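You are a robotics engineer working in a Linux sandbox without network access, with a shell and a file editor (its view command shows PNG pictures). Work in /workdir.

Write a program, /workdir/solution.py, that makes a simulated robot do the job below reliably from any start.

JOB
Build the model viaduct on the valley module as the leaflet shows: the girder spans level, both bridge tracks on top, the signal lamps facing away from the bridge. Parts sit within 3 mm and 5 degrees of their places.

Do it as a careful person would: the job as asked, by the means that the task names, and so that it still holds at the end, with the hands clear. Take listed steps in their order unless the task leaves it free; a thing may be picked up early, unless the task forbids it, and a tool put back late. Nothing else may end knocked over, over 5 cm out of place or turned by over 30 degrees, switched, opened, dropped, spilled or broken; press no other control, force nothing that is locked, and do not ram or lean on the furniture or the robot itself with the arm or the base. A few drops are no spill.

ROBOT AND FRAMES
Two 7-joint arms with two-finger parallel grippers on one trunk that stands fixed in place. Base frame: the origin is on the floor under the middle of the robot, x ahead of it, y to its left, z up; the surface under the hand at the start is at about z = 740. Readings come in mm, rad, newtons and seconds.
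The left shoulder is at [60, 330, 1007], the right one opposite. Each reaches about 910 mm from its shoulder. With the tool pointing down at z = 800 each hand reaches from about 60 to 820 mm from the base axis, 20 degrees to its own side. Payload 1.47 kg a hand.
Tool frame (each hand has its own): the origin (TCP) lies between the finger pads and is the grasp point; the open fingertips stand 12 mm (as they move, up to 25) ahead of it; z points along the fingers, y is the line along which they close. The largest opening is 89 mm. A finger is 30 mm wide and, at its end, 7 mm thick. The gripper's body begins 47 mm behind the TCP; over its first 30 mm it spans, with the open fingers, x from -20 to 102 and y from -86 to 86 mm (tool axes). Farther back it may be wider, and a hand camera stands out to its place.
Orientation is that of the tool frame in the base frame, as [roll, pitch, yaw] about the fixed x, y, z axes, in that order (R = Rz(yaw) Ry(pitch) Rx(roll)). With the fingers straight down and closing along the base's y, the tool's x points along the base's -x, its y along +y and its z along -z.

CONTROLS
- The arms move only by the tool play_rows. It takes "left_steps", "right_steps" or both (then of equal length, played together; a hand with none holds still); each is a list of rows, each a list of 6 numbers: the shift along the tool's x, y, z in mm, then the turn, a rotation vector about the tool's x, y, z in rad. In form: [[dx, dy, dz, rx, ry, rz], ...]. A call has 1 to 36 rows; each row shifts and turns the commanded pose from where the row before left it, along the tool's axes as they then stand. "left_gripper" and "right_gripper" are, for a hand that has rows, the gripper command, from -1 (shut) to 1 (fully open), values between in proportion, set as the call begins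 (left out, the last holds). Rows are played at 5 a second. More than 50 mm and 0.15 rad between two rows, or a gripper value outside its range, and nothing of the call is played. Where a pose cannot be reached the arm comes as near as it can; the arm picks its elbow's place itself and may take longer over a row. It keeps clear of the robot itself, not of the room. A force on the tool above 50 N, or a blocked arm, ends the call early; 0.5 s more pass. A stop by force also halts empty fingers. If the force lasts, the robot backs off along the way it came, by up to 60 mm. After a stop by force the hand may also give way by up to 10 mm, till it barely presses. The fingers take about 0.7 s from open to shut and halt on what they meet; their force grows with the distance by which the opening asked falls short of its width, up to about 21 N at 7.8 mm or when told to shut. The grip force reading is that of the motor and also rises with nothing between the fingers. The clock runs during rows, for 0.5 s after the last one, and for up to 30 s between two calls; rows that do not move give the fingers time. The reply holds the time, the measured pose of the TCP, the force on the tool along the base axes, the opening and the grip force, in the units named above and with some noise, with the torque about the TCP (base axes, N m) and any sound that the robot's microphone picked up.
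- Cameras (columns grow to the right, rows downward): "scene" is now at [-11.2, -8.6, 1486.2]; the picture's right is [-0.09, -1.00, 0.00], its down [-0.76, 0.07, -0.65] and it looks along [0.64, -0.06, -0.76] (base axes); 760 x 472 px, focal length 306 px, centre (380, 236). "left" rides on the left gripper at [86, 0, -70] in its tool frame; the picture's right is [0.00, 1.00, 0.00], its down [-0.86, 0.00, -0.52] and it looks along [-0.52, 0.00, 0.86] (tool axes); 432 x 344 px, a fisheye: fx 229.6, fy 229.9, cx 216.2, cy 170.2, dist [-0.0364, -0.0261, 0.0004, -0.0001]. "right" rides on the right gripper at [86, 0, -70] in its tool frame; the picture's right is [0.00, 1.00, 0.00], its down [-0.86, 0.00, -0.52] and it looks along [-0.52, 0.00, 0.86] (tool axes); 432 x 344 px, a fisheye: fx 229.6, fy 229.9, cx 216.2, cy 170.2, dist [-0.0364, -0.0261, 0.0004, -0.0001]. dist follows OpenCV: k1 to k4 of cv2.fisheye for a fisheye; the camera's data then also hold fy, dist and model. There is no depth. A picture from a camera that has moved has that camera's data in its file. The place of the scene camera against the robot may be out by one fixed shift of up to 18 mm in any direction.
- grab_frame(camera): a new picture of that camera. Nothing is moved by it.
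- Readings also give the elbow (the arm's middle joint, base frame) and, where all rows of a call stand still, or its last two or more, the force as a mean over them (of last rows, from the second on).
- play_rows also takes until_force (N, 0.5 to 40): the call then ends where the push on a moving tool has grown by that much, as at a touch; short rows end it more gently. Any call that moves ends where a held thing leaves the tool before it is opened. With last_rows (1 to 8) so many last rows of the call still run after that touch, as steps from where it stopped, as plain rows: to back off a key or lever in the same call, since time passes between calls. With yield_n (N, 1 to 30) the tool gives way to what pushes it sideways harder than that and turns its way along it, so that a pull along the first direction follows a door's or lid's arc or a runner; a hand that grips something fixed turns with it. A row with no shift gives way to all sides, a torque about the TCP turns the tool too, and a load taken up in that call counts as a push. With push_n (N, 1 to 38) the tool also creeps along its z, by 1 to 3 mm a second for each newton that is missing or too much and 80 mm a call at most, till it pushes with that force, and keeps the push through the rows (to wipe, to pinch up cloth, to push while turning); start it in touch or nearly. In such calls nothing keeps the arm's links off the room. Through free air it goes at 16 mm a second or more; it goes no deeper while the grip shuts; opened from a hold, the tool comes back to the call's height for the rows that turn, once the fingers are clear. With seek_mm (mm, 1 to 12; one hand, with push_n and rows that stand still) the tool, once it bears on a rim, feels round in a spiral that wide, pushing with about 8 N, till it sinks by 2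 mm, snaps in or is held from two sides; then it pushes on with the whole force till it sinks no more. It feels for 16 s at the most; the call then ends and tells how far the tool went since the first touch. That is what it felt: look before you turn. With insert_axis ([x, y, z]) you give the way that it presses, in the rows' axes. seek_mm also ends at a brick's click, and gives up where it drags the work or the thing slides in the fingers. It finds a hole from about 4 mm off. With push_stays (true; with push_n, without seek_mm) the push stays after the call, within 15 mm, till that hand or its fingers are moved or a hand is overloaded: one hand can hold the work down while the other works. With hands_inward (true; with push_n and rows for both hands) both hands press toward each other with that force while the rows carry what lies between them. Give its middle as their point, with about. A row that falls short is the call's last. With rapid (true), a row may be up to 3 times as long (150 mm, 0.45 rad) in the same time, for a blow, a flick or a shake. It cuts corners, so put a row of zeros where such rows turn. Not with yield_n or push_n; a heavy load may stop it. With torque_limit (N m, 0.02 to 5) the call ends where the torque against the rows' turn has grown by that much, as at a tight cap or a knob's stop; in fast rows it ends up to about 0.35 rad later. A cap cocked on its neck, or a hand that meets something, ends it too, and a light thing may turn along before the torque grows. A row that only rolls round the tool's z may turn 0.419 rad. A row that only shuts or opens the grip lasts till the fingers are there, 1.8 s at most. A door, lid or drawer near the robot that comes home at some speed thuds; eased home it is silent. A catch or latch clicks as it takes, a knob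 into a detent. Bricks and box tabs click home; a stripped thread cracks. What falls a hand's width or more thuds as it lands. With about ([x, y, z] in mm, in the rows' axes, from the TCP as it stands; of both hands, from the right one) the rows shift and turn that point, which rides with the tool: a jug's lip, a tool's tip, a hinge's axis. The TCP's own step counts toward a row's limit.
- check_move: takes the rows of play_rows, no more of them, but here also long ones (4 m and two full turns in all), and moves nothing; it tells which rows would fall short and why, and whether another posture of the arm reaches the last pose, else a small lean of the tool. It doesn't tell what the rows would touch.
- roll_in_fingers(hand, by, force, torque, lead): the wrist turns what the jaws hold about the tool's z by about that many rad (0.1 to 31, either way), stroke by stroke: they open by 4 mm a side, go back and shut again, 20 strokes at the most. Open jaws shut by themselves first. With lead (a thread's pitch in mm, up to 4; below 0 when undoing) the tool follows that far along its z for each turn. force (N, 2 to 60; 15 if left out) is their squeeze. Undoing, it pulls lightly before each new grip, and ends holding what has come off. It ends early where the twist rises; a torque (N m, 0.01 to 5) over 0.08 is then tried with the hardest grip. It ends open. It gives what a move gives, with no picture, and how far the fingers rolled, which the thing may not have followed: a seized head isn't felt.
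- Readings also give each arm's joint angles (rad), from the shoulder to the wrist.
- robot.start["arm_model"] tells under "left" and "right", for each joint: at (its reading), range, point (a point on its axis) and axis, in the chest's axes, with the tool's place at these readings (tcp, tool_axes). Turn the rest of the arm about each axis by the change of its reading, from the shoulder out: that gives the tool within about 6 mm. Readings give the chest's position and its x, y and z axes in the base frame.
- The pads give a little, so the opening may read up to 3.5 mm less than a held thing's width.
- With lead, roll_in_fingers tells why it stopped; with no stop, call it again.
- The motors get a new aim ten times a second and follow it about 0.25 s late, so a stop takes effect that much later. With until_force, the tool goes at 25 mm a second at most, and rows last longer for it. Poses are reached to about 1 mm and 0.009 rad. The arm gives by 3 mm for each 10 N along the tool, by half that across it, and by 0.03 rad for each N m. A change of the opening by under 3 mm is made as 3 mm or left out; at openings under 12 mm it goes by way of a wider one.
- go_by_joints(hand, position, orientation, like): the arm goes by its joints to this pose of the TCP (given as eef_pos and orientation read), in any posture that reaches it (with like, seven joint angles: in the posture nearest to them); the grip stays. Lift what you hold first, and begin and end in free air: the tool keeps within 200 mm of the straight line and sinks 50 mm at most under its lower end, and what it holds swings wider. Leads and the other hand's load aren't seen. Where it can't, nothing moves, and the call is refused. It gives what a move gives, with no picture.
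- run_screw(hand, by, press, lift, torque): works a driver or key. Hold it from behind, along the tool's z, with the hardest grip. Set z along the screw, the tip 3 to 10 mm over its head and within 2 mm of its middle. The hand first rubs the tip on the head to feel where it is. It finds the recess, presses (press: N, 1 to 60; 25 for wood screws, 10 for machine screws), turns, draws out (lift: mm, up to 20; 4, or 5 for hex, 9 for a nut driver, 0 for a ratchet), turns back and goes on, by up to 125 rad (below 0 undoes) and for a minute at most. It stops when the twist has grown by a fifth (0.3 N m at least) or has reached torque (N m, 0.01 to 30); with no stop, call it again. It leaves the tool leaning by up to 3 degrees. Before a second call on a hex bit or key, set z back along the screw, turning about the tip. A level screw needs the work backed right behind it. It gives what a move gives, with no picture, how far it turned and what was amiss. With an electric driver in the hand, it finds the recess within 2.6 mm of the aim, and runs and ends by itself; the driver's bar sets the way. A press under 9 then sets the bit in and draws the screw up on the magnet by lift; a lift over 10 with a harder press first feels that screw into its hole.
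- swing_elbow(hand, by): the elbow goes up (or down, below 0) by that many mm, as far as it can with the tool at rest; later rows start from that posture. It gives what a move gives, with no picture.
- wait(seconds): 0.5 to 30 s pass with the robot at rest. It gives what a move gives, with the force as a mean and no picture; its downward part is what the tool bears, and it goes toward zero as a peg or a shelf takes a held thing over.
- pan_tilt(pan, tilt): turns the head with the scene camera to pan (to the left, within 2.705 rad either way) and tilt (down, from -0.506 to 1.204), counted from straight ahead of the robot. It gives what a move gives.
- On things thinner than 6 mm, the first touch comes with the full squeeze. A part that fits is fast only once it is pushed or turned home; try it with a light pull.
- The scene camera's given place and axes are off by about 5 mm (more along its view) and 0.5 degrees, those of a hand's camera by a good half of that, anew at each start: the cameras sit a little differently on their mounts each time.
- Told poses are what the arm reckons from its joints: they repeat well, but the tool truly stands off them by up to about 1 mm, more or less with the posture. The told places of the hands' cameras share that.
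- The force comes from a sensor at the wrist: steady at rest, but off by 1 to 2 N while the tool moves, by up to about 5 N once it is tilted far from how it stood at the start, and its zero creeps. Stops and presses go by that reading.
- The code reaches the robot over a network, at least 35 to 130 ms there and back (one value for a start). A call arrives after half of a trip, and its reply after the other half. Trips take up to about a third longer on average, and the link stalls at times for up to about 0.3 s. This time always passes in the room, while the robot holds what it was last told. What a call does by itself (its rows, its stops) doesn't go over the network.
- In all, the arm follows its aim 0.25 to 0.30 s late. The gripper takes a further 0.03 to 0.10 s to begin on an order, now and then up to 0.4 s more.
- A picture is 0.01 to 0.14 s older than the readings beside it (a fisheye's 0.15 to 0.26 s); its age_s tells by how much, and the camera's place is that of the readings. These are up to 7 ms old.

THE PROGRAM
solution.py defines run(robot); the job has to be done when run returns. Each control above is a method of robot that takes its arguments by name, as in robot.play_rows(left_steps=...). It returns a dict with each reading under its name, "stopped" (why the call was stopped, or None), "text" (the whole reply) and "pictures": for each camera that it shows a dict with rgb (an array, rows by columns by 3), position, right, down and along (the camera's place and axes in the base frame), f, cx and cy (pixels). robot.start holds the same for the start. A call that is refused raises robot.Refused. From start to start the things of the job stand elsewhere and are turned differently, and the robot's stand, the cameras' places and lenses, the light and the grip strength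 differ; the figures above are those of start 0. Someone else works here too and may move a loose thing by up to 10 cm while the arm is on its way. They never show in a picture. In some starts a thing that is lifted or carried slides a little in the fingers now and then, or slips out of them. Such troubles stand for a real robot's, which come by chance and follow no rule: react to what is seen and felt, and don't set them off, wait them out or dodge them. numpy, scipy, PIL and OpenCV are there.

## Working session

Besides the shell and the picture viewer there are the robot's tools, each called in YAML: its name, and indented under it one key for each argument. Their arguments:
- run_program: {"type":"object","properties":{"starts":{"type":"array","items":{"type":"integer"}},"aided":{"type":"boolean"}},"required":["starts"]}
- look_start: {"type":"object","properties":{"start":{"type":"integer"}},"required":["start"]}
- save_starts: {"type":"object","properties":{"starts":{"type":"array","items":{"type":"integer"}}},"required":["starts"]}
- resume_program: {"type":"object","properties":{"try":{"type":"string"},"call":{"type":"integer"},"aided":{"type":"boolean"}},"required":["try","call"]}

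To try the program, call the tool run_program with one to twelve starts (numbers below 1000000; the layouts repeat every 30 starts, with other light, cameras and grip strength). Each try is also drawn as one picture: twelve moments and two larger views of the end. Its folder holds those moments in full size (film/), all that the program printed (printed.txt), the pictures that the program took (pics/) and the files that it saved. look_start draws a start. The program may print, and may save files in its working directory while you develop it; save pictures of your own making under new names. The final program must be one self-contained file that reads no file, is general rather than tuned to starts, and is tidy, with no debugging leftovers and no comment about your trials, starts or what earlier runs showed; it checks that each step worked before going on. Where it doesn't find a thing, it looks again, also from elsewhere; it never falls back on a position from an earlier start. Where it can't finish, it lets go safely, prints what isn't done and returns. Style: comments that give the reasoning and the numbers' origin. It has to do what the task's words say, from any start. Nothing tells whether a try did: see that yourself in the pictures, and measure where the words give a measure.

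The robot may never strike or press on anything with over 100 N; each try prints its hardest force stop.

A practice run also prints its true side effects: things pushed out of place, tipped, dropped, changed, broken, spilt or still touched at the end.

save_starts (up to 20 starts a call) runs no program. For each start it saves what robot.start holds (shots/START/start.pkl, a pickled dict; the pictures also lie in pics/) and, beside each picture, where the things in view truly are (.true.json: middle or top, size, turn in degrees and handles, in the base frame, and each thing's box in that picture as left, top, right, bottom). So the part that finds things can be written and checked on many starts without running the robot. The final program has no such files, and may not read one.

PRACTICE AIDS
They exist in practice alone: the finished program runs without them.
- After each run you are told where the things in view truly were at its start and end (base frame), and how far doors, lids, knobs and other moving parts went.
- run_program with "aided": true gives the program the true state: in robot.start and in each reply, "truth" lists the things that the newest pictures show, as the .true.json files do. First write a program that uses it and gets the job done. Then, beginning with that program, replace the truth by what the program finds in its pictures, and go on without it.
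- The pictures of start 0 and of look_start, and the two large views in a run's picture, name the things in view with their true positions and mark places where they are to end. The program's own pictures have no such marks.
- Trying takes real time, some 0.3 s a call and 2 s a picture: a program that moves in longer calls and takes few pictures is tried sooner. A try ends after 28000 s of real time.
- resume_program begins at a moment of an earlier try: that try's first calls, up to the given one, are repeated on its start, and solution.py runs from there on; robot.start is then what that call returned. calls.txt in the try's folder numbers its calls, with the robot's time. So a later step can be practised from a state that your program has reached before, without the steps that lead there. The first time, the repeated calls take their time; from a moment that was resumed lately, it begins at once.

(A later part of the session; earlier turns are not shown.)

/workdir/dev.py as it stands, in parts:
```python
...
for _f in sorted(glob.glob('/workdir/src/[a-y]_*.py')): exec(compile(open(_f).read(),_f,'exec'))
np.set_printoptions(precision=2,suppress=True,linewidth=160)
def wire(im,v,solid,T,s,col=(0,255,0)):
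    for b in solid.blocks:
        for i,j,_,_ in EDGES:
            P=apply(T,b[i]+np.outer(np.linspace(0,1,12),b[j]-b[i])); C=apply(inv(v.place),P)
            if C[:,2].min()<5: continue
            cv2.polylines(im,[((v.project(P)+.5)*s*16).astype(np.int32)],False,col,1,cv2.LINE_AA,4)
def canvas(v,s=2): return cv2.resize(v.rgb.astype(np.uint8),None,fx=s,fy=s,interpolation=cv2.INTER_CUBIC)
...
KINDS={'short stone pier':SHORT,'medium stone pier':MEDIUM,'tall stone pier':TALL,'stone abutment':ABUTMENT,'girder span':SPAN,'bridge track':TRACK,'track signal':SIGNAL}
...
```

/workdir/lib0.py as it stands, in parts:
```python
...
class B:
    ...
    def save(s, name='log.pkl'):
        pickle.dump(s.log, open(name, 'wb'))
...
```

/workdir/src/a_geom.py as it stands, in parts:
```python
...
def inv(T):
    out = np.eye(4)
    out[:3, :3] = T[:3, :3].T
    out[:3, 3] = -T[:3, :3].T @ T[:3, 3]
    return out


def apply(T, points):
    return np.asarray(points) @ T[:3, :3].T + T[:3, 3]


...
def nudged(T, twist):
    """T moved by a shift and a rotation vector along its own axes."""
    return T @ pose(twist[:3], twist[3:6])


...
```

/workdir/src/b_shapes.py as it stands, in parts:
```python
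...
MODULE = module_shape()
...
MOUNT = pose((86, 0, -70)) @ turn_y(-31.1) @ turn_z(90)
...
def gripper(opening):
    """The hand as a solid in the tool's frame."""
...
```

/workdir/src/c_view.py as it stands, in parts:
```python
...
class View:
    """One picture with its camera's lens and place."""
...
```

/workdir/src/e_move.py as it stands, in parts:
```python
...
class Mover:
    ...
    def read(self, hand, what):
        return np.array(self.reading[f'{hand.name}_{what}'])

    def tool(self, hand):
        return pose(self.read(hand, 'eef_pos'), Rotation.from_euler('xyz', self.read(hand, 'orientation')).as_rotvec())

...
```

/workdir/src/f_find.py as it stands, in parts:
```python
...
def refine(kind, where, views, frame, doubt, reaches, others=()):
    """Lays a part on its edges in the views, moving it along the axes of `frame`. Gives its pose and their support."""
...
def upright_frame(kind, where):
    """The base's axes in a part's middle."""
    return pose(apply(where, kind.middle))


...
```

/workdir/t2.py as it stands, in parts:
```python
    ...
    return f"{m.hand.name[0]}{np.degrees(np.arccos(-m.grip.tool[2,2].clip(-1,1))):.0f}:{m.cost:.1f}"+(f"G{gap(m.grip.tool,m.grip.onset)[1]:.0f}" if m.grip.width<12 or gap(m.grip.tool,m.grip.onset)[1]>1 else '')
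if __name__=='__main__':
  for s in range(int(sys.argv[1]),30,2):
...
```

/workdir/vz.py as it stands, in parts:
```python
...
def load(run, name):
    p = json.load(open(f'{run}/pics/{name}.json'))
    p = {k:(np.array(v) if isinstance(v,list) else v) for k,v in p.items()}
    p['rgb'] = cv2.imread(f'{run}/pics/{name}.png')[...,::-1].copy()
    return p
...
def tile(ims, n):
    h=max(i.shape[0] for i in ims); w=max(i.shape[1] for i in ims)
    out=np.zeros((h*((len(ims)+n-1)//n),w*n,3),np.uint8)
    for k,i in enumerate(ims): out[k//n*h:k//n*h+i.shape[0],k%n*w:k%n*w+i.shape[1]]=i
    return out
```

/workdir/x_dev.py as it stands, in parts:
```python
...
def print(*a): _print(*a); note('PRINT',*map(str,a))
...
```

run_program:
  starts: [2,3,4,5]
  aided: true

```text
start 2: the program ran to its end; ended at 219 s after 144 calls; force stops 0; side effects: vd abutment1 is still touched; picture: runs/016_start2/film.png
truly, at the start (base frame, mm): short stone pier middle [428.0, -466.0, 774.0], turned -35.0 degrees; tall stone pier middle [588.0, 137.0, 790.0], turned -80.0 degrees; medium stone pier middle [522.0, 159.0, 782.0], turned -149.0 degrees; stone abutment middle [387.0, 200.0, 770.0], turned 97.0 degrees; bridge track middle [374.0, -48.0, 745.0], turned -92.0 degrees; track signal middle [406.0, 117.0, 781.0], turned -164.0 degrees; stone abutment middle [373.0, -454.0, 770.0], turned -90.0 degrees; bridge track middle [395.0, -258.0, 745.0], turned -90.0 degrees; track signal middle [453.0, -282.0, 781.0], turned -172.0 degrees; girder span middle [660.0, 210.0, 750.0], turned 47.0 degrees; girder span middle [438.0, -32.0, 750.0], turned 70.0 degrees; girder span middle [449.0, -181.0, 750.0], turned -78.0 degrees; girder span middle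 [518.0, -450.0, 750.0], turned -35.0 degrees; valley module middle [547.0, -140.0, 808.0], turned -90.0 degrees; green plug middle [378.0, -590.0, 746.0], turned -90.0 degrees; viaduct leaflet middle [682.0, -140.0, 885.0], turned -90.0 degrees
truly, at the end (base frame, mm): short stone pier middle [428.0, -466.0, 774.0], turned -35.0 degrees; tall stone pier middle [588.0, 137.0, 790.0], turned -80.0 degrees; medium stone pier middle [522.0, 159.0, 782.0], turned -149.0 degrees; stone abutment middle [547.0, 35.0, 842.0], turned 90.0 degrees; bridge track middle [374.0, -48.0, 745.0], turned -92.0 degrees; track signal middle [406.0, 117.0, 781.0], turned -164.0 degrees; stone abutment middle [540.0, -407.0, 781.0], turned 45.0 degrees; bridge track middle [395.0, -258.0, 745.0], turned -90.0 degrees; track signal middle [453.0, -282.0, 781.0], turned -172.0 degrees; girder span middle [660.0, 210.0, 750.0], turned 47.0 degrees; girder span middle [438.0, -32.0, 750.0], turned 70.0 degrees; girder span middle [449.0, -181.0, 750.0], turned -78.0 degrees; girder span middle [518.0, -450.0, 750.0], turned -35.0 degrees; green plug middle [378.0, -590.0, 746.0], turned -90.0 degrees; valley module middle [547.0, -140.0, 808.0], turned -90.0 degrees; green plug middle [378.0, -648.0, 746.0], turned -90.0 degrees
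abutment: the abutment has slid too far in the fingers
 fingers

During handling of the above exception, another exception occurred:

Traceback (most recent call last):
  File "solution.py", line 1366, in run
    try: _run(Spy(robot))
         ~~~~^^^^^^^^^^^^
  File "solution.py", line 1331, in run
    if not builder.take_step(kind, at, turn):
           ~~~~~~~~~~~~~~~~~^^^^^^^^^^^^^^^^
  File "solution.py", line 1324, in take_step
    self.recover()
    ~~~~~~~~~~~~^^
  File "solution.py", line 1309, in recover
    self.set_down(hand, move.goal, False)
    ~~~~~~~~~~~~~^^^^^^^^^^^^^^^^^^^^^^^^
  File "solution.py", line 1272, in set_down
    raise Trouble(f'the {part.kind.name} does not go in')
<run_path>.Trouble: the abutment does not go in

start 3: the program ran to its end; ended at 197 s after 148 calls; force stops 0; side effects: vd abutment0 is still touched; picture: runs/016_start3/film.png
truly, at the start (base frame, mm): short stone pier middle [600.0, -299.0, 774.0], turned 82.0 degrees; tall stone pier middle [594.0, 228.0, 790.0], turned 168.0 degrees; medium stone pier middle [726.0, 246.0, 782.0], turned 103.0 degrees; stone abutment middle [587.0, 303.0, 770.0], turned -90.0 degrees; bridge track middle [495.0, 48.0, 745.0], turned -90.0 degrees; track signal middle [518.0, 273.0, 781.0], turned -167.0 degrees; stone abutment middle [477.0, -361.0, 770.0], turned 83.0 degrees; bridge track middle [482.0, -169.0, 745.0], turned -89.0 degrees; track signal middle [551.0, -347.0, 781.0], turned 163.0 degrees; girder span middle [549.0, 147.0, 750.0], turned -92.0 degrees; girder span middle [554.0, 23.0, 750.0], turned -88.0 degrees; girder span middle [539.0, -100.0, 750.0], turned -87.0 degrees; girder span middle [699.0, -364.0, 750.0], turned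 62.0 degrees; valley module middle [647.0, -40.0, 808.0], turned -90.0 degrees; green plug middle [478.0, -490.0, 746.0], turned -90.0 degrees; green lead middle [364.0, -519.0, 743.0]
truly, at the end (base frame, mm): short stone pier middle [600.0, -299.0, 774.0], turned 82.0 degrees; tall stone pier middle [594.0, 228.0, 790.0], turned 168.0 degrees; medium stone pier middle [726.0, 246.0, 782.0], turned 103.0 degrees; stone abutment middle [638.0, 259.0, 788.0], turned 45.0 degrees; bridge track middle [495.0, 48.0, 745.0], turned -90.0 degrees; track signal middle [518.0, 273.0, 781.0], turned -167.0 degrees; stone abutment middle [477.0, -361.0, 770.0], turned 83.0 degrees; bridge track middle [482.0, -169.0, 745.0], turned -89.0 degrees; track signal middle [551.0, -347.0, 781.0], turned 163.0 degrees; girder span middle [549.0, 147.0, 750.0], turned -92.0 degrees; girder span middle [554.0, 23.0, 750.0], turned -88.0 degrees; girder span middle [539.0, -100.0, 750.0], turned -87.0 degrees; girder span middle [699.0, -364.0, 750.0], turned 62.0 degrees; truck frame middle [640.0, 400.0, 748.0], turned -90.0 degrees; wheelset middle [530.0, 374.0, 754.0], turned -90.0 degrees; wheelset middle [530.0, 418.0, 754.0], turned -90.0 degrees
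abutment: the abutment does not go in
e 1366, in run
    try: _run(Spy(robot))
         ~~~~^^^^^^^^^^^^
  File "solution.py", line 1331, in run
    if not builder.take_step(kind, at, turn):
           ~~~~~~~~~~~~~~~~~^^^^^^^^^^^^^^^^
  File "solution.py", line 1324, in take_step
    self.recover()
    ~~~~~~~~~~~~^^
  File "solution.py", line 1309, in recover
    self.set_down(hand, move.goal, False)
    ~~~~~~~~~~~~~^^^^^^^^^^^^^^^^^^^^^^^^
  File "solution.py", line 1264, in set_down
    tool = self.line_up(hand, goal, seated, pauses[-1])
  File "solution.py", line 1239, in line_up
    raise Trouble(f'the {hand.part.kind.name} has slid too far in the fingers')
<run_path>.Trouble: the abutment has slid too far in the fingers

start 4: the program ran to its end; ended at 734 s after 493 calls; force stops 0; side effects: none; picture: runs/016_start4/film.png
truly, at the start (base frame, mm): short stone pier middle [690.0, -338.0, 774.0], turned 101.0 degrees; tall stone pier middle [661.0, 318.0, 790.0], turned -15.0 degrees; medium stone pier middle [581.0, 234.0, 782.0], turned -1.0 degrees; stone abutment middle [487.0, 196.0, 770.0], turned 134.0 degrees; bridge track middle [452.0, 49.0, 745.0], turned -88.0 degrees; track signal middle [405.0, 131.0, 781.0], turned 178.0 degrees; stone abutment middle [512.0, -249.0, 770.0], turned 173.0 degrees; bridge track middle [436.0, -163.0, 745.0], turned -92.0 degrees; track signal middle [454.0, -337.0, 781.0], turned -169.0 degrees; girder span middle [479.0, 280.0, 750.0], turned -61.0 degrees; girder span middle [511.0, 19.0, 750.0], turned 97.0 degrees; girder span middle [515.0, -140.0, 750.0], turned -86.0 degrees; girder span middle [548.0, -354.0, 750.0], turned 9.0 degrees; valley module middle [597.0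, -40.0, 808.0], turned -90.0 degrees; viaduct leaflet middle [732.0, -40.0, 885.0], turned -90.0 degrees; wheelset middle [480.0, 375.0, 754.0], turned -90.0 degrees
truly, at the end (base frame, mm): short stone pier middle [597.0, 48.0, 820.0], turned 90.0 degrees; tall stone pier middle [597.0, -40.0, 804.0], turned -90.0 degrees; medium stone pier middle [597.0, -128.0, 812.0], turned 90.0 degrees; stone abutment middle [597.0, 136.0, 842.0], turned 90.0 degrees; bridge track middle [597.0, 48.0, 868.0], turned -90.0 degrees; track signal middle [564.0, 169.0, 909.0], turned 89.0 degrees; stone abutment middle [597.0, -216.0, 842.0], turned -90.0 degrees; bridge track middle [598.0, -128.0, 868.0], turned -90.0 degrees; track signal middle [630.0, -249.0, 909.0], turned -91.0 degrees; girder span middle [597.0, 92.0, 858.0], turned -90.0 degrees; girder span middle [597.0, 4.0, 858.0], turned 90.0 degrees; girder span middle [597.0, -84.0, 858.0], turned -90.0 degrees; girder span middle [598.0, -172.0, 858.0], turned 90.0 degrees; green lead middle [315.0, -519.0, 743.0]; green plug middle [428.0, -490.0, 746.0], turned -90.0 degrees; green plug middle [428.0, -548.0, 746.0], turned -90.0 degrees
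girder span: the girder span met something above its place
girder span: the girder span met something above its place

start 5: the program ran to its end; ended at 25 s after 20 calls; force stops 0; side effects: none; picture: runs/016_start5/film.png
truly, at the start (base frame, mm): short stone pier middle [674.0, -407.0, 774.0], turned 74.0 degrees; tall stone pier middle [506.0, 164.0, 790.0], turned -44.0 degrees; medium stone pier middle [813.0, 121.0, 782.0], turned 34.0 degrees; stone abutment middle [589.0, 171.0, 770.0], turned 146.0 degrees; bridge track middle [471.0, -27.0, 745.0], turned -87.0 degrees; track signal middle [520.0, 118.0, 781.0], turned 174.0 degrees; stone abutment middle [477.0, -432.0, 770.0], turned 164.0 degrees; bridge track middle [468.0, -266.0, 745.0], turned -93.0 degrees; track signal middle [529.0, -397.0, 781.0], turned -154.0 degrees; girder span middle [731.0, 228.0, 750.0], turned -99.0 degrees; girder span middle [547.0, -143.0, 750.0], turned -79.0 degrees; girder span middle [573.0, -468.0, 750.0], turned 67.0 degrees; girder span middle [550.0, -312.0, 750.0], turned -108.0 degrees; valley module middle [647.0, -140.0, 808.0], turned -90.0 degrees; wheelset middle [530.0, 274.0, 754.0], turned -90.0 degrees; wheelset middle [530.0, 318.0, 754.0], turned -90.0 degrees
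truly, at the end (base frame, mm): short stone pier middle [674.0, -407.0, 774.0], turned 74.0 degrees; tall stone pier middle [506.0, 164.0, 790.0], turned -44.0 degrees; medium stone pier middle [813.0, 121.0, 782.0], turned 34.0 degrees; stone abutment middle [589.0, 171.0, 770.0], turned 146.0 degrees; bridge track middle [471.0, -27.0, 745.0], turned -87.0 degrees; track signal middle [520.0, 118.0, 781.0], turned 174.0 degrees; stone abutment middle [477.0, -432.0, 770.0], turned 164.0 degrees; bridge track middle [468.0, -266.0, 745.0], turned -93.0 degrees; track signal middle [529.0, -397.0, 781.0], turned -154.0 degrees; girder span middle [731.0, 228.0, 750.0], turned -99.0 degrees; girder span middle [547.0, -143.0, 750.0], turned -79.0 degrees; girder span middle [573.0, -468.0, 750.0], turned 67.0 degrees; girder span middle [550.0, -312.0, 750.0], turned -108.0 degrees; green lead middle [364.0, -619.0, 743.0]; green plug middle [478.0, -590.0, 746.0], turned -90.0 degrees; wheelset middle [530.0, 406.0, 754.0], turned -90.0 degrees
abutment: no clear way for the left hand
abutment: no clear way for the left hand
abutment: no clear way for the left hand
```

```bash
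cd /workdir; sed -n '4,$p' runs/016_start2/notes.txt | cut -c1-230 | head -32; echo; sed -n '4,$p' runs/016_start3/notes.txt | cut -c1-200 | head -22; cat runs/016_start5/notes.txt
```

```text
MOVE abutment left 0.74 38 0.00 True 92.40 | #20 | near medium pier 0.82 | near signal 0.69 | near abutment 0.66
  confirm abutment [0.6 0.5] 0.68 | #21
  confirm abutment [1.3 0.1] 0.79
  shut 38.00 28.10 [0.1 -0.1 0.2] | #22
  hold [0.2 -0.2 1.1] [-0.1 -0.3 -0.0] 0.87 | site [-0.1 -0.6 0.4] 0.85 | off [0.9 -0.1 71.0] [-2.0 -4.7 2.2] | #23
  hold [0.4 0.2 0.1] [-0.1 -0.2 -0.1] 0.91 | site [-0.2 -0.7 0.4] 0.81 | off [0.3 -0.3 15.3] [-4.0 -7.6 1.3]
  down [-0.0 0.0 0.9] False [-1.2 1.0 3.9] | #24
  left [-0.8 0.4 -0.2] [-0.0 -0.0 0.1] 0.93
MOVE abutment right 2.71 38 30.00 True 141.00 | #25 | near short pier 0.87 | near girder span 0.82 | near abutment 0.73
  confirm abutment [0.8 0.4] 0.73 | #26
  confirm abutment [0.5 0.1] 0.69
  shut 38.00 28.10 [0.4 -0.6 0.4] | #27
  hold [-0.5 -0.2 0.4] [0.1 -1.4 0.0] 0.82 | site [-0.1 -0.5 0.1] 0.82 | off [1.2 -0.3 70.4] [2.7 -24.3 3.8] | #28
  hold [-0.7 0.2 0.1] [-0.1 -0.5 0.1] 0.79 | site [0.0 -0.2 0.2] 0.88 | off [0.1 0.1 69.9] [-0.3 -13.7 4.4] | #29
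  hold [-6.0 0.2 1.1] [-0.1 -4.4 0.1] 0.86 | site [-0.1 -0.5 0.1] 0.83
PRINT abutment: the abutment has slid too far in the fingers | #30
  hold [-0.0 -0.1 0.0] [-0.0 -0.4 -0.0] 0.80 | near girder span 0.95 | near signal 0.72 | off [-0.4 -0.1 115.3] [1.4 -7.2 2.0] | #31
  hold [0.1 -0.1 0.1] [0.3 -1.3 -0.1] 0.68 | near girder span 0.88 | near signal 0.65 | off [1.4 0.4 15.5] [6.0 -30.2 1.0] | #32
  hold [-0.0 0.0 -0.3] [0.1 -0.0 -0.0] 0.67 | near girder span 0.90 | near signal 0.60 | off [0.3 0.2 15.1] [0.8 2.5 0.1]
  down [0.8 0.3 4.9] True [0.4 -0.1 0.9] | #33
  hold [-0.1 -0.0 0.1] [-0.1 0.0 0.1] 0.67 | near girder span 0.90 | near signal 0.61 | off [0.5 0.4 14.8] [-0.1 2.7 1.1]
  down [0.7 0.7 4.7] True [0.2 -0.2 0.9] | #34
  hold [-0.2 0.0 0.3] [-0.1 0.1 0.1] 0.66 | near girder span 0.87 | near signal 0.62 | off [0.3 0.7 14.9] [-0.4 4.4 3.3]
  down [-0.5 0.5 5.1] True [0.4 -0.4 0.4] | #35
  hold [0.1 0.5 -0.1] [0.1 -0.0 0.0] 0.66 | near girder span 0.88 | near signal 0.62 | off [-0.0 1.5 14.6] [-0.4 4.1 2.7]
  down [0.0 -0.1 5.3] True [0.3 -0.2 0.2] | #36
  hold [0.1 -0.1 0.2] [-0.1 -0.0 0.1] 0.63 | near girder span 0.87 | near signal 0.59 | off [-0.0 0.1 14.8] [-2.4 3.3 3.9]
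  down [0.5 0.2 5.4] True [0.1 -0.1 0.5]

MOVE abutment left 0.74 38 0.00 True 83.60 | #21 | near signal 0.88 | near girder span 0.73 | near tall pier 0.81 | near medium pier 0.86 | near abutment 0.75
  confirm abutment [0.4 0.5] 0.75 | #22
  confirm abutment [0.6 0.1] 0.86
  shut 38.00 24.80 [0.1 -0.7 0.2] | #23
  hold [-3.4 -0.6 1.5] [0.2 -1.7 0.1] 0.89 | site [0.2 0.3 -0.0] 0.92 | off [-3.0 -0.3 71.9] [1.8 -30.2 3.1] | #24
  hold [-0.1 -0.0 0.4] [0.0 -0.1 -0.0] 0.90 | site [0.2 0.4 0.0] 0.91 | off [-0.2 0.4 70.3] [1.2 -1.7 1.0] | #25
  hold [-0.1 0.1 0.0] [-0.0 -0.1 0.1] 0.89 | site [0.0 0.9 -0.0] 0.90 | off [-1.0 -0.3 15.0] [0.9 -3.2 2.2]
  down [0.5 -0.3 9.3] True [-0.6 -0.4 0.4] | #26
  hold [0.0 -0.2 0.0] [-0.0 0.0 0.1] 0.89 | site [0.2 0.8 0.1] 0.90 | off [-0.2 -0.5 14.6] [0.5 -2.4 3.6]
  down [-0.4 -0.2 2.1] True [0.3 -0.4 0.9] | #27
  hold [-0.1 -0.1 -0.1] [0.0 -0.0 0.0] 0.89 | site [0.2 0.4 0.1] 0.91 | off [-0.3 0.4 14.8] [1.1 -3.0 3.7]
  down [0.1 -0.5 2.1] True [0.5 -0.8 0.5] | #28
  hold [-0.0 0.0 -0.0] [0.0 0.1 0.0] 0.89 | site [0.2 0.4 -0.0] 0.92 | off [-0.5 0.2 14.7] [1.7 -0.7 4.5]
  down [0.3 -0.2 2.0] True [0.5 -0.6 0.9] | #29
  hold [-0.1 -0.0 0.2] [0.0 -0.1 0.0] 0.90 | site [0.1 0.4 0.3] 0.89 | off [-0.0 -0.1 14.5] [1.8 -2.8 5.2]
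  down [-0.0 -0.1 2.0] True [0.6 -0.6 0.1]
PRINT abutment: the abutment does not go in | #30
  hold [0.4 -0.2 -0.1] [-0.0 -0.2 -0.0] 0.84 | near signal 0.86 | near girder span 0.92 | near tall pier 0.87 | near medium pier 0.90 | off [0.9 -0.6 114.8] [1.7 -0.8 -0.7] | #31
  hold [-4.9 0.0 0.4] [0.0 -0.1 -0.0] 0.94 | near signal 0.87 | near tall pier 0.81 | off [-4.1 -0.8 15.0] [1.8 -2.2 -0.8] | #32
  hold [-0.8 -0.0 -6.0] [0.0 6.4 -0.1] 0.96 | near signal 0.86 | near tall pier 0.83 | off [-4.1 -0.9 9.1] [2.2 110.2 2.8] | #33
  hold [2.4 -0.0 -0.6] [0.0 -9.5 -0.1] 0.94 | near signal 0.86 | near tall pier 0.80 | off [10.4 -1.0 15.1] [-0.3 -167.6 -1.4] | #34
  hold [-1.6 0.1 7.2] [-0.0 -3.5 0.2] 0.84 | near signal 0.89 | near tall pier 0.85 | off [2.3 -0.8 22.0] [-1.9 -60.7 5.5]

PRINT abutment: no clear way for the left hand
PRINT abutment: no clear way for the left hand
PRINT abutment: no clear way for the left hand
```

```bash
cd /workdir && cat >> dev.py <<'E'
BYNAME={k.name:k for k in KINDS.values()}
def rec(run):
    R=pickle.load(open(f'/workdir/runs/{run}/rec.pkl','rb'))
    for r in R:
        v=View(r['pic']); v.tool=r['tool']; v.place=nudged(v.told,r['corr']); v.in_front=[(gripper(r['opening']),v.told@inv(MOUNT))]; r['view']=v
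    return R
def show(R,idx,name='a',s=1.5,n=3,over=True,crop=None):
    ims=[]
    for i in idx:
        r=R[i]; v=r['view']; im=canvas(v,s)
        if over and r['held']: wire(im,v,BYNAME[r['held']].hull,v.tool@r['hold'],s,(255,255,0))
        im=np.ascontiguousarray(im[::-1,::-1])
        if crop: im=np.ascontiguousarray(im[int(crop[1]*s):int(crop[3]*s),int(crop[0]*s):int(crop[2]*s)])
        cv2.putText(im,str(i),(5,20),0,.7,(0,255,255),2); ims.append(im)
    vz.save(name,vz.tile(ims,n))
E
cat > sh.py <<'E'
import sys
exec(open('/workdir/dev.py').read())
show(rec(sys.argv[1]),eval(sys.argv[2]),**eval('dict('+(sys.argv[3] if len(sys.argv)>3 else '')+')'))
E
sed -n '/MOVE girder/,$p' runs/016_start4/notes.txt | cut -c1-200 | grep -v confirm | sed 's/| near[^|]*//g'
```

```text
MOVE girder span left 0.22 28 0.00 True 332.40 | #51 
  shut 28.00 27.90 [-0.7 0.4 0.0] | #53
  hold [-0.6 0.2 0.9] [-0.1 -0.2 0.2] 0.77 | site [-0.0 -0.5 -0.2] 0.82 | off [0.2 0.2 36.3] [-6.0 -6.0 6.0] | #54
  hold [0.1 0.2 -0.1] [-0.1 -0.1 -0.0] 0.75 | site [-0.1 -0.4 0.1] 0.79 | off [0.2 0.1 30.2] [-7.0 -7.0 5.3] | #55
  hold [-0.2 0.0 0.2] [0.1 0.1 -0.0] 0.77 | site [-0.1 -0.5 0.0] 0.85 | off [-0.1 -0.3 12.5] [-5.4 -6.0 4.9]
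  down [0.5 -0.1 0.7] False [-1.0 0.7 2.8] | #56
  left [-0.6 -0.6 0.2] [0.1 0.3 0.3] 0.85
MOVE girder span left 1.51 3.10 0.00 True 372.50 | #57 
  shut 2.80 25.30 [-0.6 0.4 -0.6] | #59
  hold [-0.3 0.4 0.6] [0.2 0.2 -0.2] 0.81 | site [-0.4 0.0 -0.2] 0.75 | off [-0.4 0.3 36.0] [0.3 4.7 0.6] | #60
  hold [-0.4 -0.2 -0.1] [0.2 0.5 -0.0] 0.80 | site [-0.1 0.2 -0.3] 0.77 | off [-0.8 0.2 30.2] [3.8 13.7 1.4]
PRINT girder span: the girder span met something above its place | #61
  hold [0.4 0.3 -0.1] [-0.0 -0.4 0.0] 0.83 | off [1.1 -0.2 115.4] [-3.8 -6.9 0.1] | #62
  hold [-0.2 -0.2 0.2] [-0.1 -0.0 0.1] 0.80 | off [-0.8 -1.2 15.6] [-5.0 -7.4 1.9]
  down [1.0 -1.5 1.4] True [-0.5 0.4 -0.1] | #63
  left [-1.0 -0.9 1.6] [0.3 -0.1 0.4] 0.85
MOVE girder span left 1.47 3.10 0.00 True 420.90 | #64 
  shut 2.80 25.40 [-0.7 0.4 -0.6] | #66
  hold [-0.2 0.3 0.8] [0.1 0.7 -0.1] 0.84 | site [-0.3 0.2 -0.2] 0.79 | off [-0.7 0.1 36.5] [3.4 13.0 0.2] | #67
  hold [-0.3 0.1 0.1] [0.1 -0.2 0.0] 0.78 | site [-0.2 0.0 -0.1] 0.76 | off [-0.2 0.0 30.4] [6.0 10.3 1.6]
PRINT girder span: the girder span met something above its place | #68
  hold [0.0 0.2 -0.1] [-0.1 -0.3 0.0] 0.81 | off [0.1 -0.2 115.6] [-4.6 -1.5 0.9] | #69
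  hold [-0.0 0.0 0.3] [0.0 0.1 0.0] 0.79 | off [0.7 -0.6 15.5] [-4.1 0.7 1.4]
  down [0.4 0.9 1.2] True [-0.9 0.3 -0.1] | #70
  left [0.6 -0.5 1.3] [0.2 0.0 0.2] 0.88
MOVE girder span left 1.51 3.10 0.00 True 465.10 | #71 
  shut 2.80 25.50 [-0.4 0.3 -0.4] | #73
  hold [0.1 0.1 0.3] [0.0 -0.0 0.0] 0.90 | site [0.3 0.0 0.8] 0.76 | off [0.3 0.3 34.6] [4.4 -2.1 6.4] | #74
  hold [0.3 -0.1 0.1] [0.2 -0.2 0.1] 0.88 | site [0.2 0.1 0.8] 0.74 | off [0.6 0.2 30.1] [7.8 -5.9 7.2] | #75
  hold [-0.2 -0.0 -0.2] [0.1 0.3 -0.1] 0.83 | site [0.3 0.1 0.7] 0.80 | off [0.0 -0.0 12.0] [8.8 -2.7 5.3]
  down [0.5 -0.5 -0.4] False [-1.2 0.7 2.3] | #76
  left [-0.0 0.5 0.7] [0.5 -0.0 -1.0] 0.85
MOVE girder span right 1.51 3.10 0.00 True 499.50 | #77 
  shut 2.80 24.90 [0.2 0.2 -0.4] | #79
  hold [0.2 -0.3 0.2] [0.0 -0.1 -0.1] 0.88 | site [0.1 -0.2 0.3] 0.71 | off [0.7 -0.3 34.9] [4.4 -0.9 3.7] | #80
  hold [-0.4 0.3 -0.0] [-0.0 0.1 0.0] 0.86 | site [-0.3 -0.5 0.2] 0.70 | off [-0.3 -0.5 30.3] [4.2 0.5 4.6] | #81
  hold [0.5 -0.1 -0.1] [0.0 0.1 -0.0] 0.79 | site [-0.3 -0.1 0.2] 0.70 | off [-0.4 -0.4 11.8] [4.7 1.7 4.1]
  down [0.2 0.6 0.2] False [-0.8 -0.1 2.5] | #82
  left [0.5 0.6 0.9] [0.6 -0.4 0.7] 0.84
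MOVE girder span right 0.22 28 0.00 True 538.20 | #83 
  shut 28.00 27.90 [-0.1 0.2 -0.5] | #85
  hold [-1.2 0.8 0.7] [-0.1 -0.5 -0.1] 0.76 | site [-0.5 -0.3 -0.5] 0.84 | off [-0.5 -0.4 36.3] [-2.9 -6.5 -4.8] | #86
  hold [0.6 -0.3 0.4] [0.0 0.1 0.0] 0.78 | site [-0.3 0.1 -0.4] 0.82 | off [-0.4 -0.5 29.9] [-2.4 -3.9 -5.2] | #87
  hold [-0.5 0.3 -0.4] [0.1 -0.1 -0.1] 0.74 | site [-0.4 -0.0 -0.2] 0.83 | off [-0.4 -0.1 11.2] [-1.4 -6.3 -5.5]
  down [0.4 -0.0 1.1] True [0.2 0.2 0.1] | #88
  left [-0.5 -0.4 0.8] [-0.4 0.3 -0.2] 0.86
MOVE bridge track left 1.11 30.80 0.00 True 576.40 | #89 
  shut 30.80 27.80 [-1.3 0.4 0.0] | #91
  hold [-0.3 0.5 0.5] [0.0 0.2 -0.1] 0.89 | site [-0.4 -0.4 -0.1] 0.80 | off [0.1 -0.2 35.5] [-0.8 3.6 1.5] | #92
  hold [-0.1 -0.3 -0.4] [-0.0 -0.0 0.0] 0.87 | site [-0.2 -0.2 -0.1] 0.77 | off [-0.0 -0.3 16.2] [-1.3 3.1 1.8]
  down [0.4 -0.2 0.1] False [0.1 0.2 2.5] | #93
  left [-0.3 -0.3 0.2] [-0.0 0.0 -0.0] 0.83
MOVE bridge track right 1.11 30.80 0.00 True 613.00 | #94 
  shut 30.80 27.90 [-0.3 0.1 -0.5] | #96
  hold [-0.1 0.5 -0.0] [-0.1 -0.1 -0.1] 0.92 | site [-0.1 0.0 -0.2] 0.75 | off [0.1 0.4 35.1] [0.5 -0.4 -6.8] | #97
  hold [-0.0 -0.1 0.1] [-0.1 0.0 -0.1] 0.91 | site [0.1 -0.0 -0.0] 0.79 | off [-0.1 -0.5 35.0] [-0.5 -0.4 2.7] | #98
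  hold [0.1 0.2 0.3] [-0.1 0.0 0.0] 0.90 | site [-0.2 -0.1 -0.0] 0.76 | off [0.0 -0.1 16.6] [-2.0 0.4 2.2]
  down [0.5 0.2 0.2] False [-1.2 -0.5 2.9] | #99
  left [0.4 -0.8 0.3] [-0.2 0.1 -0.0] 0.85
MOVE signal left 0.22 14 0.00 True 651.70 | #100 
  shut 14.00 27.70 [-1.1 0.1 0.0] | #102
  hold [-0.4 0.3 -0.3] [0.0 -0.0 -0.1] 0.72 | site [0.1 -0.3 0.2] 0.76 | off [-0.2 0.1 34.6] [-0.1 3.2 -6.4] | #103
  hold [-0.4 -0.1 -0.1] [0.0 0.2 0.2] 0.71 | site [0.1 -0.4 -0.1] 0.80 | off [-0.4 -0.3 14.9] [0.8 6.1 -2.8]
  down [0.3 -0.2 6.1] True [-1.4 0.4 -0.4] | #104
  hold [0.2 0.0 0.2] [0.0 -0.2 0.1] 0.70 | site [0.1 -0.4 0.1] 0.80 | off [0.2 -0.1 13.8] [1.5 2.5 -1.2]
  down [-0.4 0.3 -0.2] False [-2.4 0.6 3.2] | #105
  left [0.5 0.3 -0.6] [0.4 -0.6 0.1] 0.76
MOVE signal right 0.22 14 0.00 True 694.70 | #106 
  shut 14.00 27.80 [-0.3 0.2 0.1] | #108
  hold [0.7 0.5 0.1] [-0.4 -0.8 -0.0] 0.73 | site [0.1 -0.4 -0.4] 0.77 | off [1.4 0.2 35.6] [-8.8 -17.6 1.2] | #109
  hold [-0.2 0.0 -0.2] [0.2 0.1 -0.1] 0.71 | site [0.3 -0.2 -0.3] 0.77 | off [0.3 0.2 34.8] [4.8 -1.6 0.6] | #110
  hold [0.3 0.2 -0.1] [0.1 0.1 -0.1] 0.69 | site [0.1 -0.4 -0.5] 0.74 | off [0.3 0.6 14.4] [6.0 0.0 -1.3]
  down [0.8 -0.3 0.5] False [-1.2 -0.3 2.9] | #111
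  left [0.6 0.5 -0.8] [0.2 -0.3 -0.5] 0.77
```

```bash
cd /workdir && python3 sh.py 016_start2 "[27,28,29,30,31,36]" "s=2.5,n=6,crop=(156,30,276,230),name='a'" && python3 sh.py 016_start3 "[23,29,30,31,32,33]" "s=2.5,n=6,crop=(156,30,276,230),name='b'" && python3 -c "
import cv2,numpy as np; cv2.imwrite('v/a.png',np.vstack([cv2.imread('v/a.png'),cv2.imread('v/b.png')]))"
```

```text
(no output)
```

View /workdir/v/a.png

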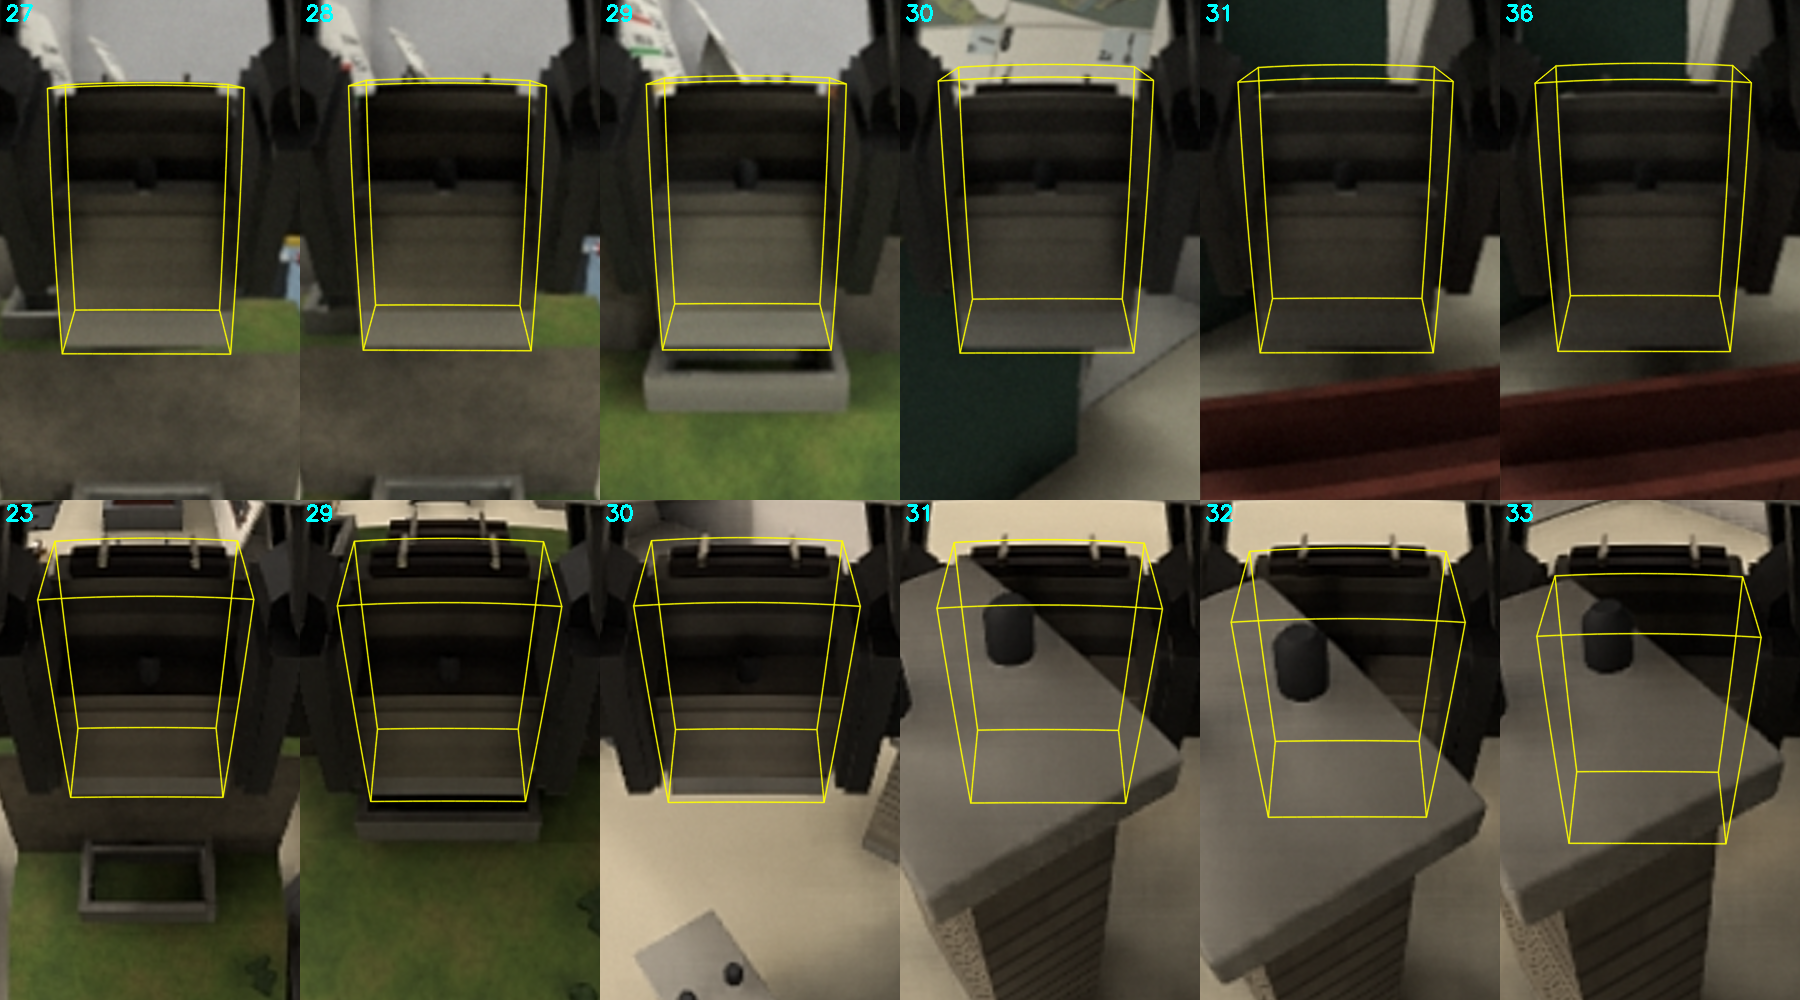

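```bash
cd /workdir && cat > t5.py <<'E'
exec(open('/workdir/dev.py').read())
import sys
def true_held(r,hold):
    k=BYNAME[r['held']]; c=apply(r['tool']@hold,k.middle)
    T=[t for t in r['truth'] or [] if KINDS.get(t['name']) is k]
    if not T: return None
    t=min(T,key=lambda t:np.linalg.norm(t['centre']-c))
    return t if np.linalg.norm(t['centre']-c)<40 else None
if __name__=='__main__':
  for run in sys.argv[1:]:
    R=rec(run); h0=None; o=[]
    for i,r in enumerate(R):
        if not r['held']:
            if o: print(run,*o)
            h0=None; o=[]; continue
        if h0 is None: h0=r['hold']; o=[r['held'][:6],i]
        t=true_held(r,h0); W=r['tool']@h0
        if t and len(o)<6: o+= [f"{(np.array(t['centre'])-apply(W,BYNAME[r['held']].middle))@W[:3,:3]}t{t.get('tilt',0):.0f}".replace('  ',' ')]
    if o: print(run,*o)
E
python3 -c "
exec(open('dev.py').read()); R=rec('016_start4'); print(R[53]['truth'][:2])"; sed -i 's/precision=2/precision=1/' dev.py; python3 t5.py 015_start2 016_start2 016_start3 016_start4
```

```text
[{'name': 'short stone pier', 'centre': [597.0, 48.0, 820.0], 'size': [24.0, 38.0, 68.0], 'yaw': 90.0, 'tilt': 0, 'foot_top_z': [786.0, 854.0]}, {'name': 'tall stone pier', 'centre': [597.0, -40.0, 804.0], 'size': [24.0, 38.0, 100.0], 'yaw': -90.0, 'tilt': 0, 'foot_top_z': [754.0, 854.0]}]
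015_start2 abutme 22 [-2. -0.3 1.7]t0 [-1.7 -0.1 1.1]t0
015_start2 abutme 27 [ 0.3 -0.2 0.5]t0 [ 0.2 -0.  0.8]t0
015_start2 short  32 [-0.3 0.1 0.9]t0 [-0.6 -0.3 0.3]t0
015_start2 tall p 36 [ 0.5 -0.1 0.4]t0 [ 0.4 -0.2 -0.5]t0
015_start2 medium 41 [-0.4 -0.8 -0.7]t0 [-0.7 -0.4 -0.4]t0
016_start2 abutme 22 [1. 0.2 1.6]t0 [1.2 0.5 1.4]t0
016_start2 abutme 27 [-1.  0.3 1. ]t0 [-0.5 -0.2 0.7]t1 [-0.8 0.1 1.4]t1 [-0.8 0.1 1.1]t6
016_start3 abutme 23 [-2.2 0.1 0.6]t0 [-1.9 0.4 1.6]t2 [-2.7 1.  0.9]t2 [-2.4 0.1 1.2]t2
016_start4 abutme 23 [ 0.5 -0.  0.2]t0 [-0.1 0.3 0.5]t0
016_start4 abutme 28 [1.6 0.6 0.8]t0 [ 1.7 -0.2 0.5]t0 [1.9 0. 0.5]t1
016_start4 abutme 34 [ 1.1 -0.5 0.6]t0 [ 1. -0.1 1.4]t0
016_start4 short  39 [0.3 0.5 0.3]t0 [ 0.2 -0.1 0. ]t0
016_start4 tall p 43 [ 0.3 -0. -0.1]t0 [ 0.3 -0.2 -0.5]t0
016_start4 medium 48 [0.4 0.3 0.8]t0 [0.2 0.5 0.2]t0
016_start4 girder 53 [ 0.4 -0.2 -0.2]t0 [ 0.4 -0.1 -0.4]t0 [0.6 0.4 0.6]t0
016_start4 girder 59 [ 0.4 -0.4 -0.3]t0 [ 1. -0.1 -0.5]t0 [ 0.2 -0.3 -0.1]t1 [ 0.9 0.4 -0.1]t1
016_start4 girder 66 [ 0.5 -0.1 0.5]t0 [ 0.9 0.2 -0.4]t0 [ 0.9 -0.3 0.1]t0 [0.2 0.1 0.5]t0
016_start4 girder 73 [ 1.4 0.1 -0.1]t0 [ 0.4 0.1 -0.6]t0 [ 0.6 -0.6 -0.6]t0
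016_start4 girder 79 [ 0.2 0.2 -1. ]t0 [ 0.  0.2 -0.3]t0 [ 0.1 0.1 -0.9]t0
016_start4 girder 85 [ 0.3 0.6 -0.2]t0 [ 0.4 -0.4 -0.5]t0 [ 0.1 0.4 -0.3]t0
016_start4 bridge 91 [ 0.3 0.2 -0.1]t0 [ 0.1 0.2 -1.2]t0
016_start4 bridge 96 [ 0.6 -0. -1.1]t0 [ 0.8 -0. -0.1]t0 [ 0.8 0.4 -0.4]t0
016_start4 signal 102 [-0.5 0.1 -0. ]t0 [-0.8 0.5 -0.2]t0 [ 0.  0.3 -0.1]t0
016_start4 signal 108 [ 0.7 -0.5 -0.1]t0 [ 0.1 0.1 -0.7]t1 [ 0.  0.1 -0.1]t1
```

```bash
cd /workdir && cat > t6.py <<'E'
exec(open('/workdir/t5.py').read().split("if __name__")[0])
for run in sys.argv[1:]:
    R=rec(run)
    for i,r in enumerate(R):
        if r['held'] and not R[i-1]['held']:
            p=R[i-1]; k=BYNAME[r['held']]
            W=min([w for n,w,b in p['parts'] if n==k.name and w is not None and not b],key=lambda w:np.linalg.norm(w[:2,3]-p['tool'][:2,3]))
            t=true_held(dict(p,held=k.name,tool=np.eye(4)),W)
            W2,s=refine(k,W,[p['view']],upright_frame(k,W),(1.5,1.5,0.3,0.002,0.002,0.03),(3,2,1.5),[(MODULE,p['module'])])
            print(run,i,k.name[:5],t and (np.array(t['centre'])-apply(W,k.middle))@W[:3,:3],t and (np.array(t['centre'])-apply(W2,k.middle))@W[:3,:3],t and round((t['yaw']-yaw(W2)+90)%180-90,1),round(s,2))
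E
python3 t6.py 015_start2 016_start2 016_start3 016_start4 | grep -E "abut|sig|bri"
```

```text
015_start2 22 abutm [-0.1  1.2  1.4] [-0.9  1.1  1.6] 0.1 0.59
015_start2 27 abutm [ 0.1 -0.1  1.2] [ 0.2 -0.1  1.3] 0.8 0.89
016_start2 22 abutm [-0.1  0.8  1.2] [1.2 0.7 1.1] 0.2 0.79
016_start2 27 abutm [-0.3 -0.1  1. ] [-0.7 -0.2  0.9] 0.5 0.69
016_start3 23 abutm [ 0.5 -0.1  1.2] [-0.2 -0.2  1.2] 0.3 0.86
016_start4 23 abutm [-0.3 -0.6  1. ] [-0.1 -0.8  1. ] 0.0 0.75
016_start4 28 abutm [ 1.  -1.1  0.8] [ 1.2 -0.6  0.7] -0.1 0.8
016_start4 34 abutm [0.5 1.4 0.9] [1.  1.7 0.8] -0.7 0.76
016_start4 91 bridg [ 0.4 -0.8 -0.7] [ 0.2 -0.8 -0.6] 0.2 0.89
016_start4 96 bridg [ 0.6  0.5 -0.4] [ 0.7  0.5 -0.2] 0.1 0.89
016_start4 102 signa [-0.2 -1.  -0.5] [-0.  -1.  -0.4] -0.2 0.78
016_start4 108 signa [-0.3 -0.3 -0.3] [-0.5 -0.5 -0.2] -0.6 0.79
```

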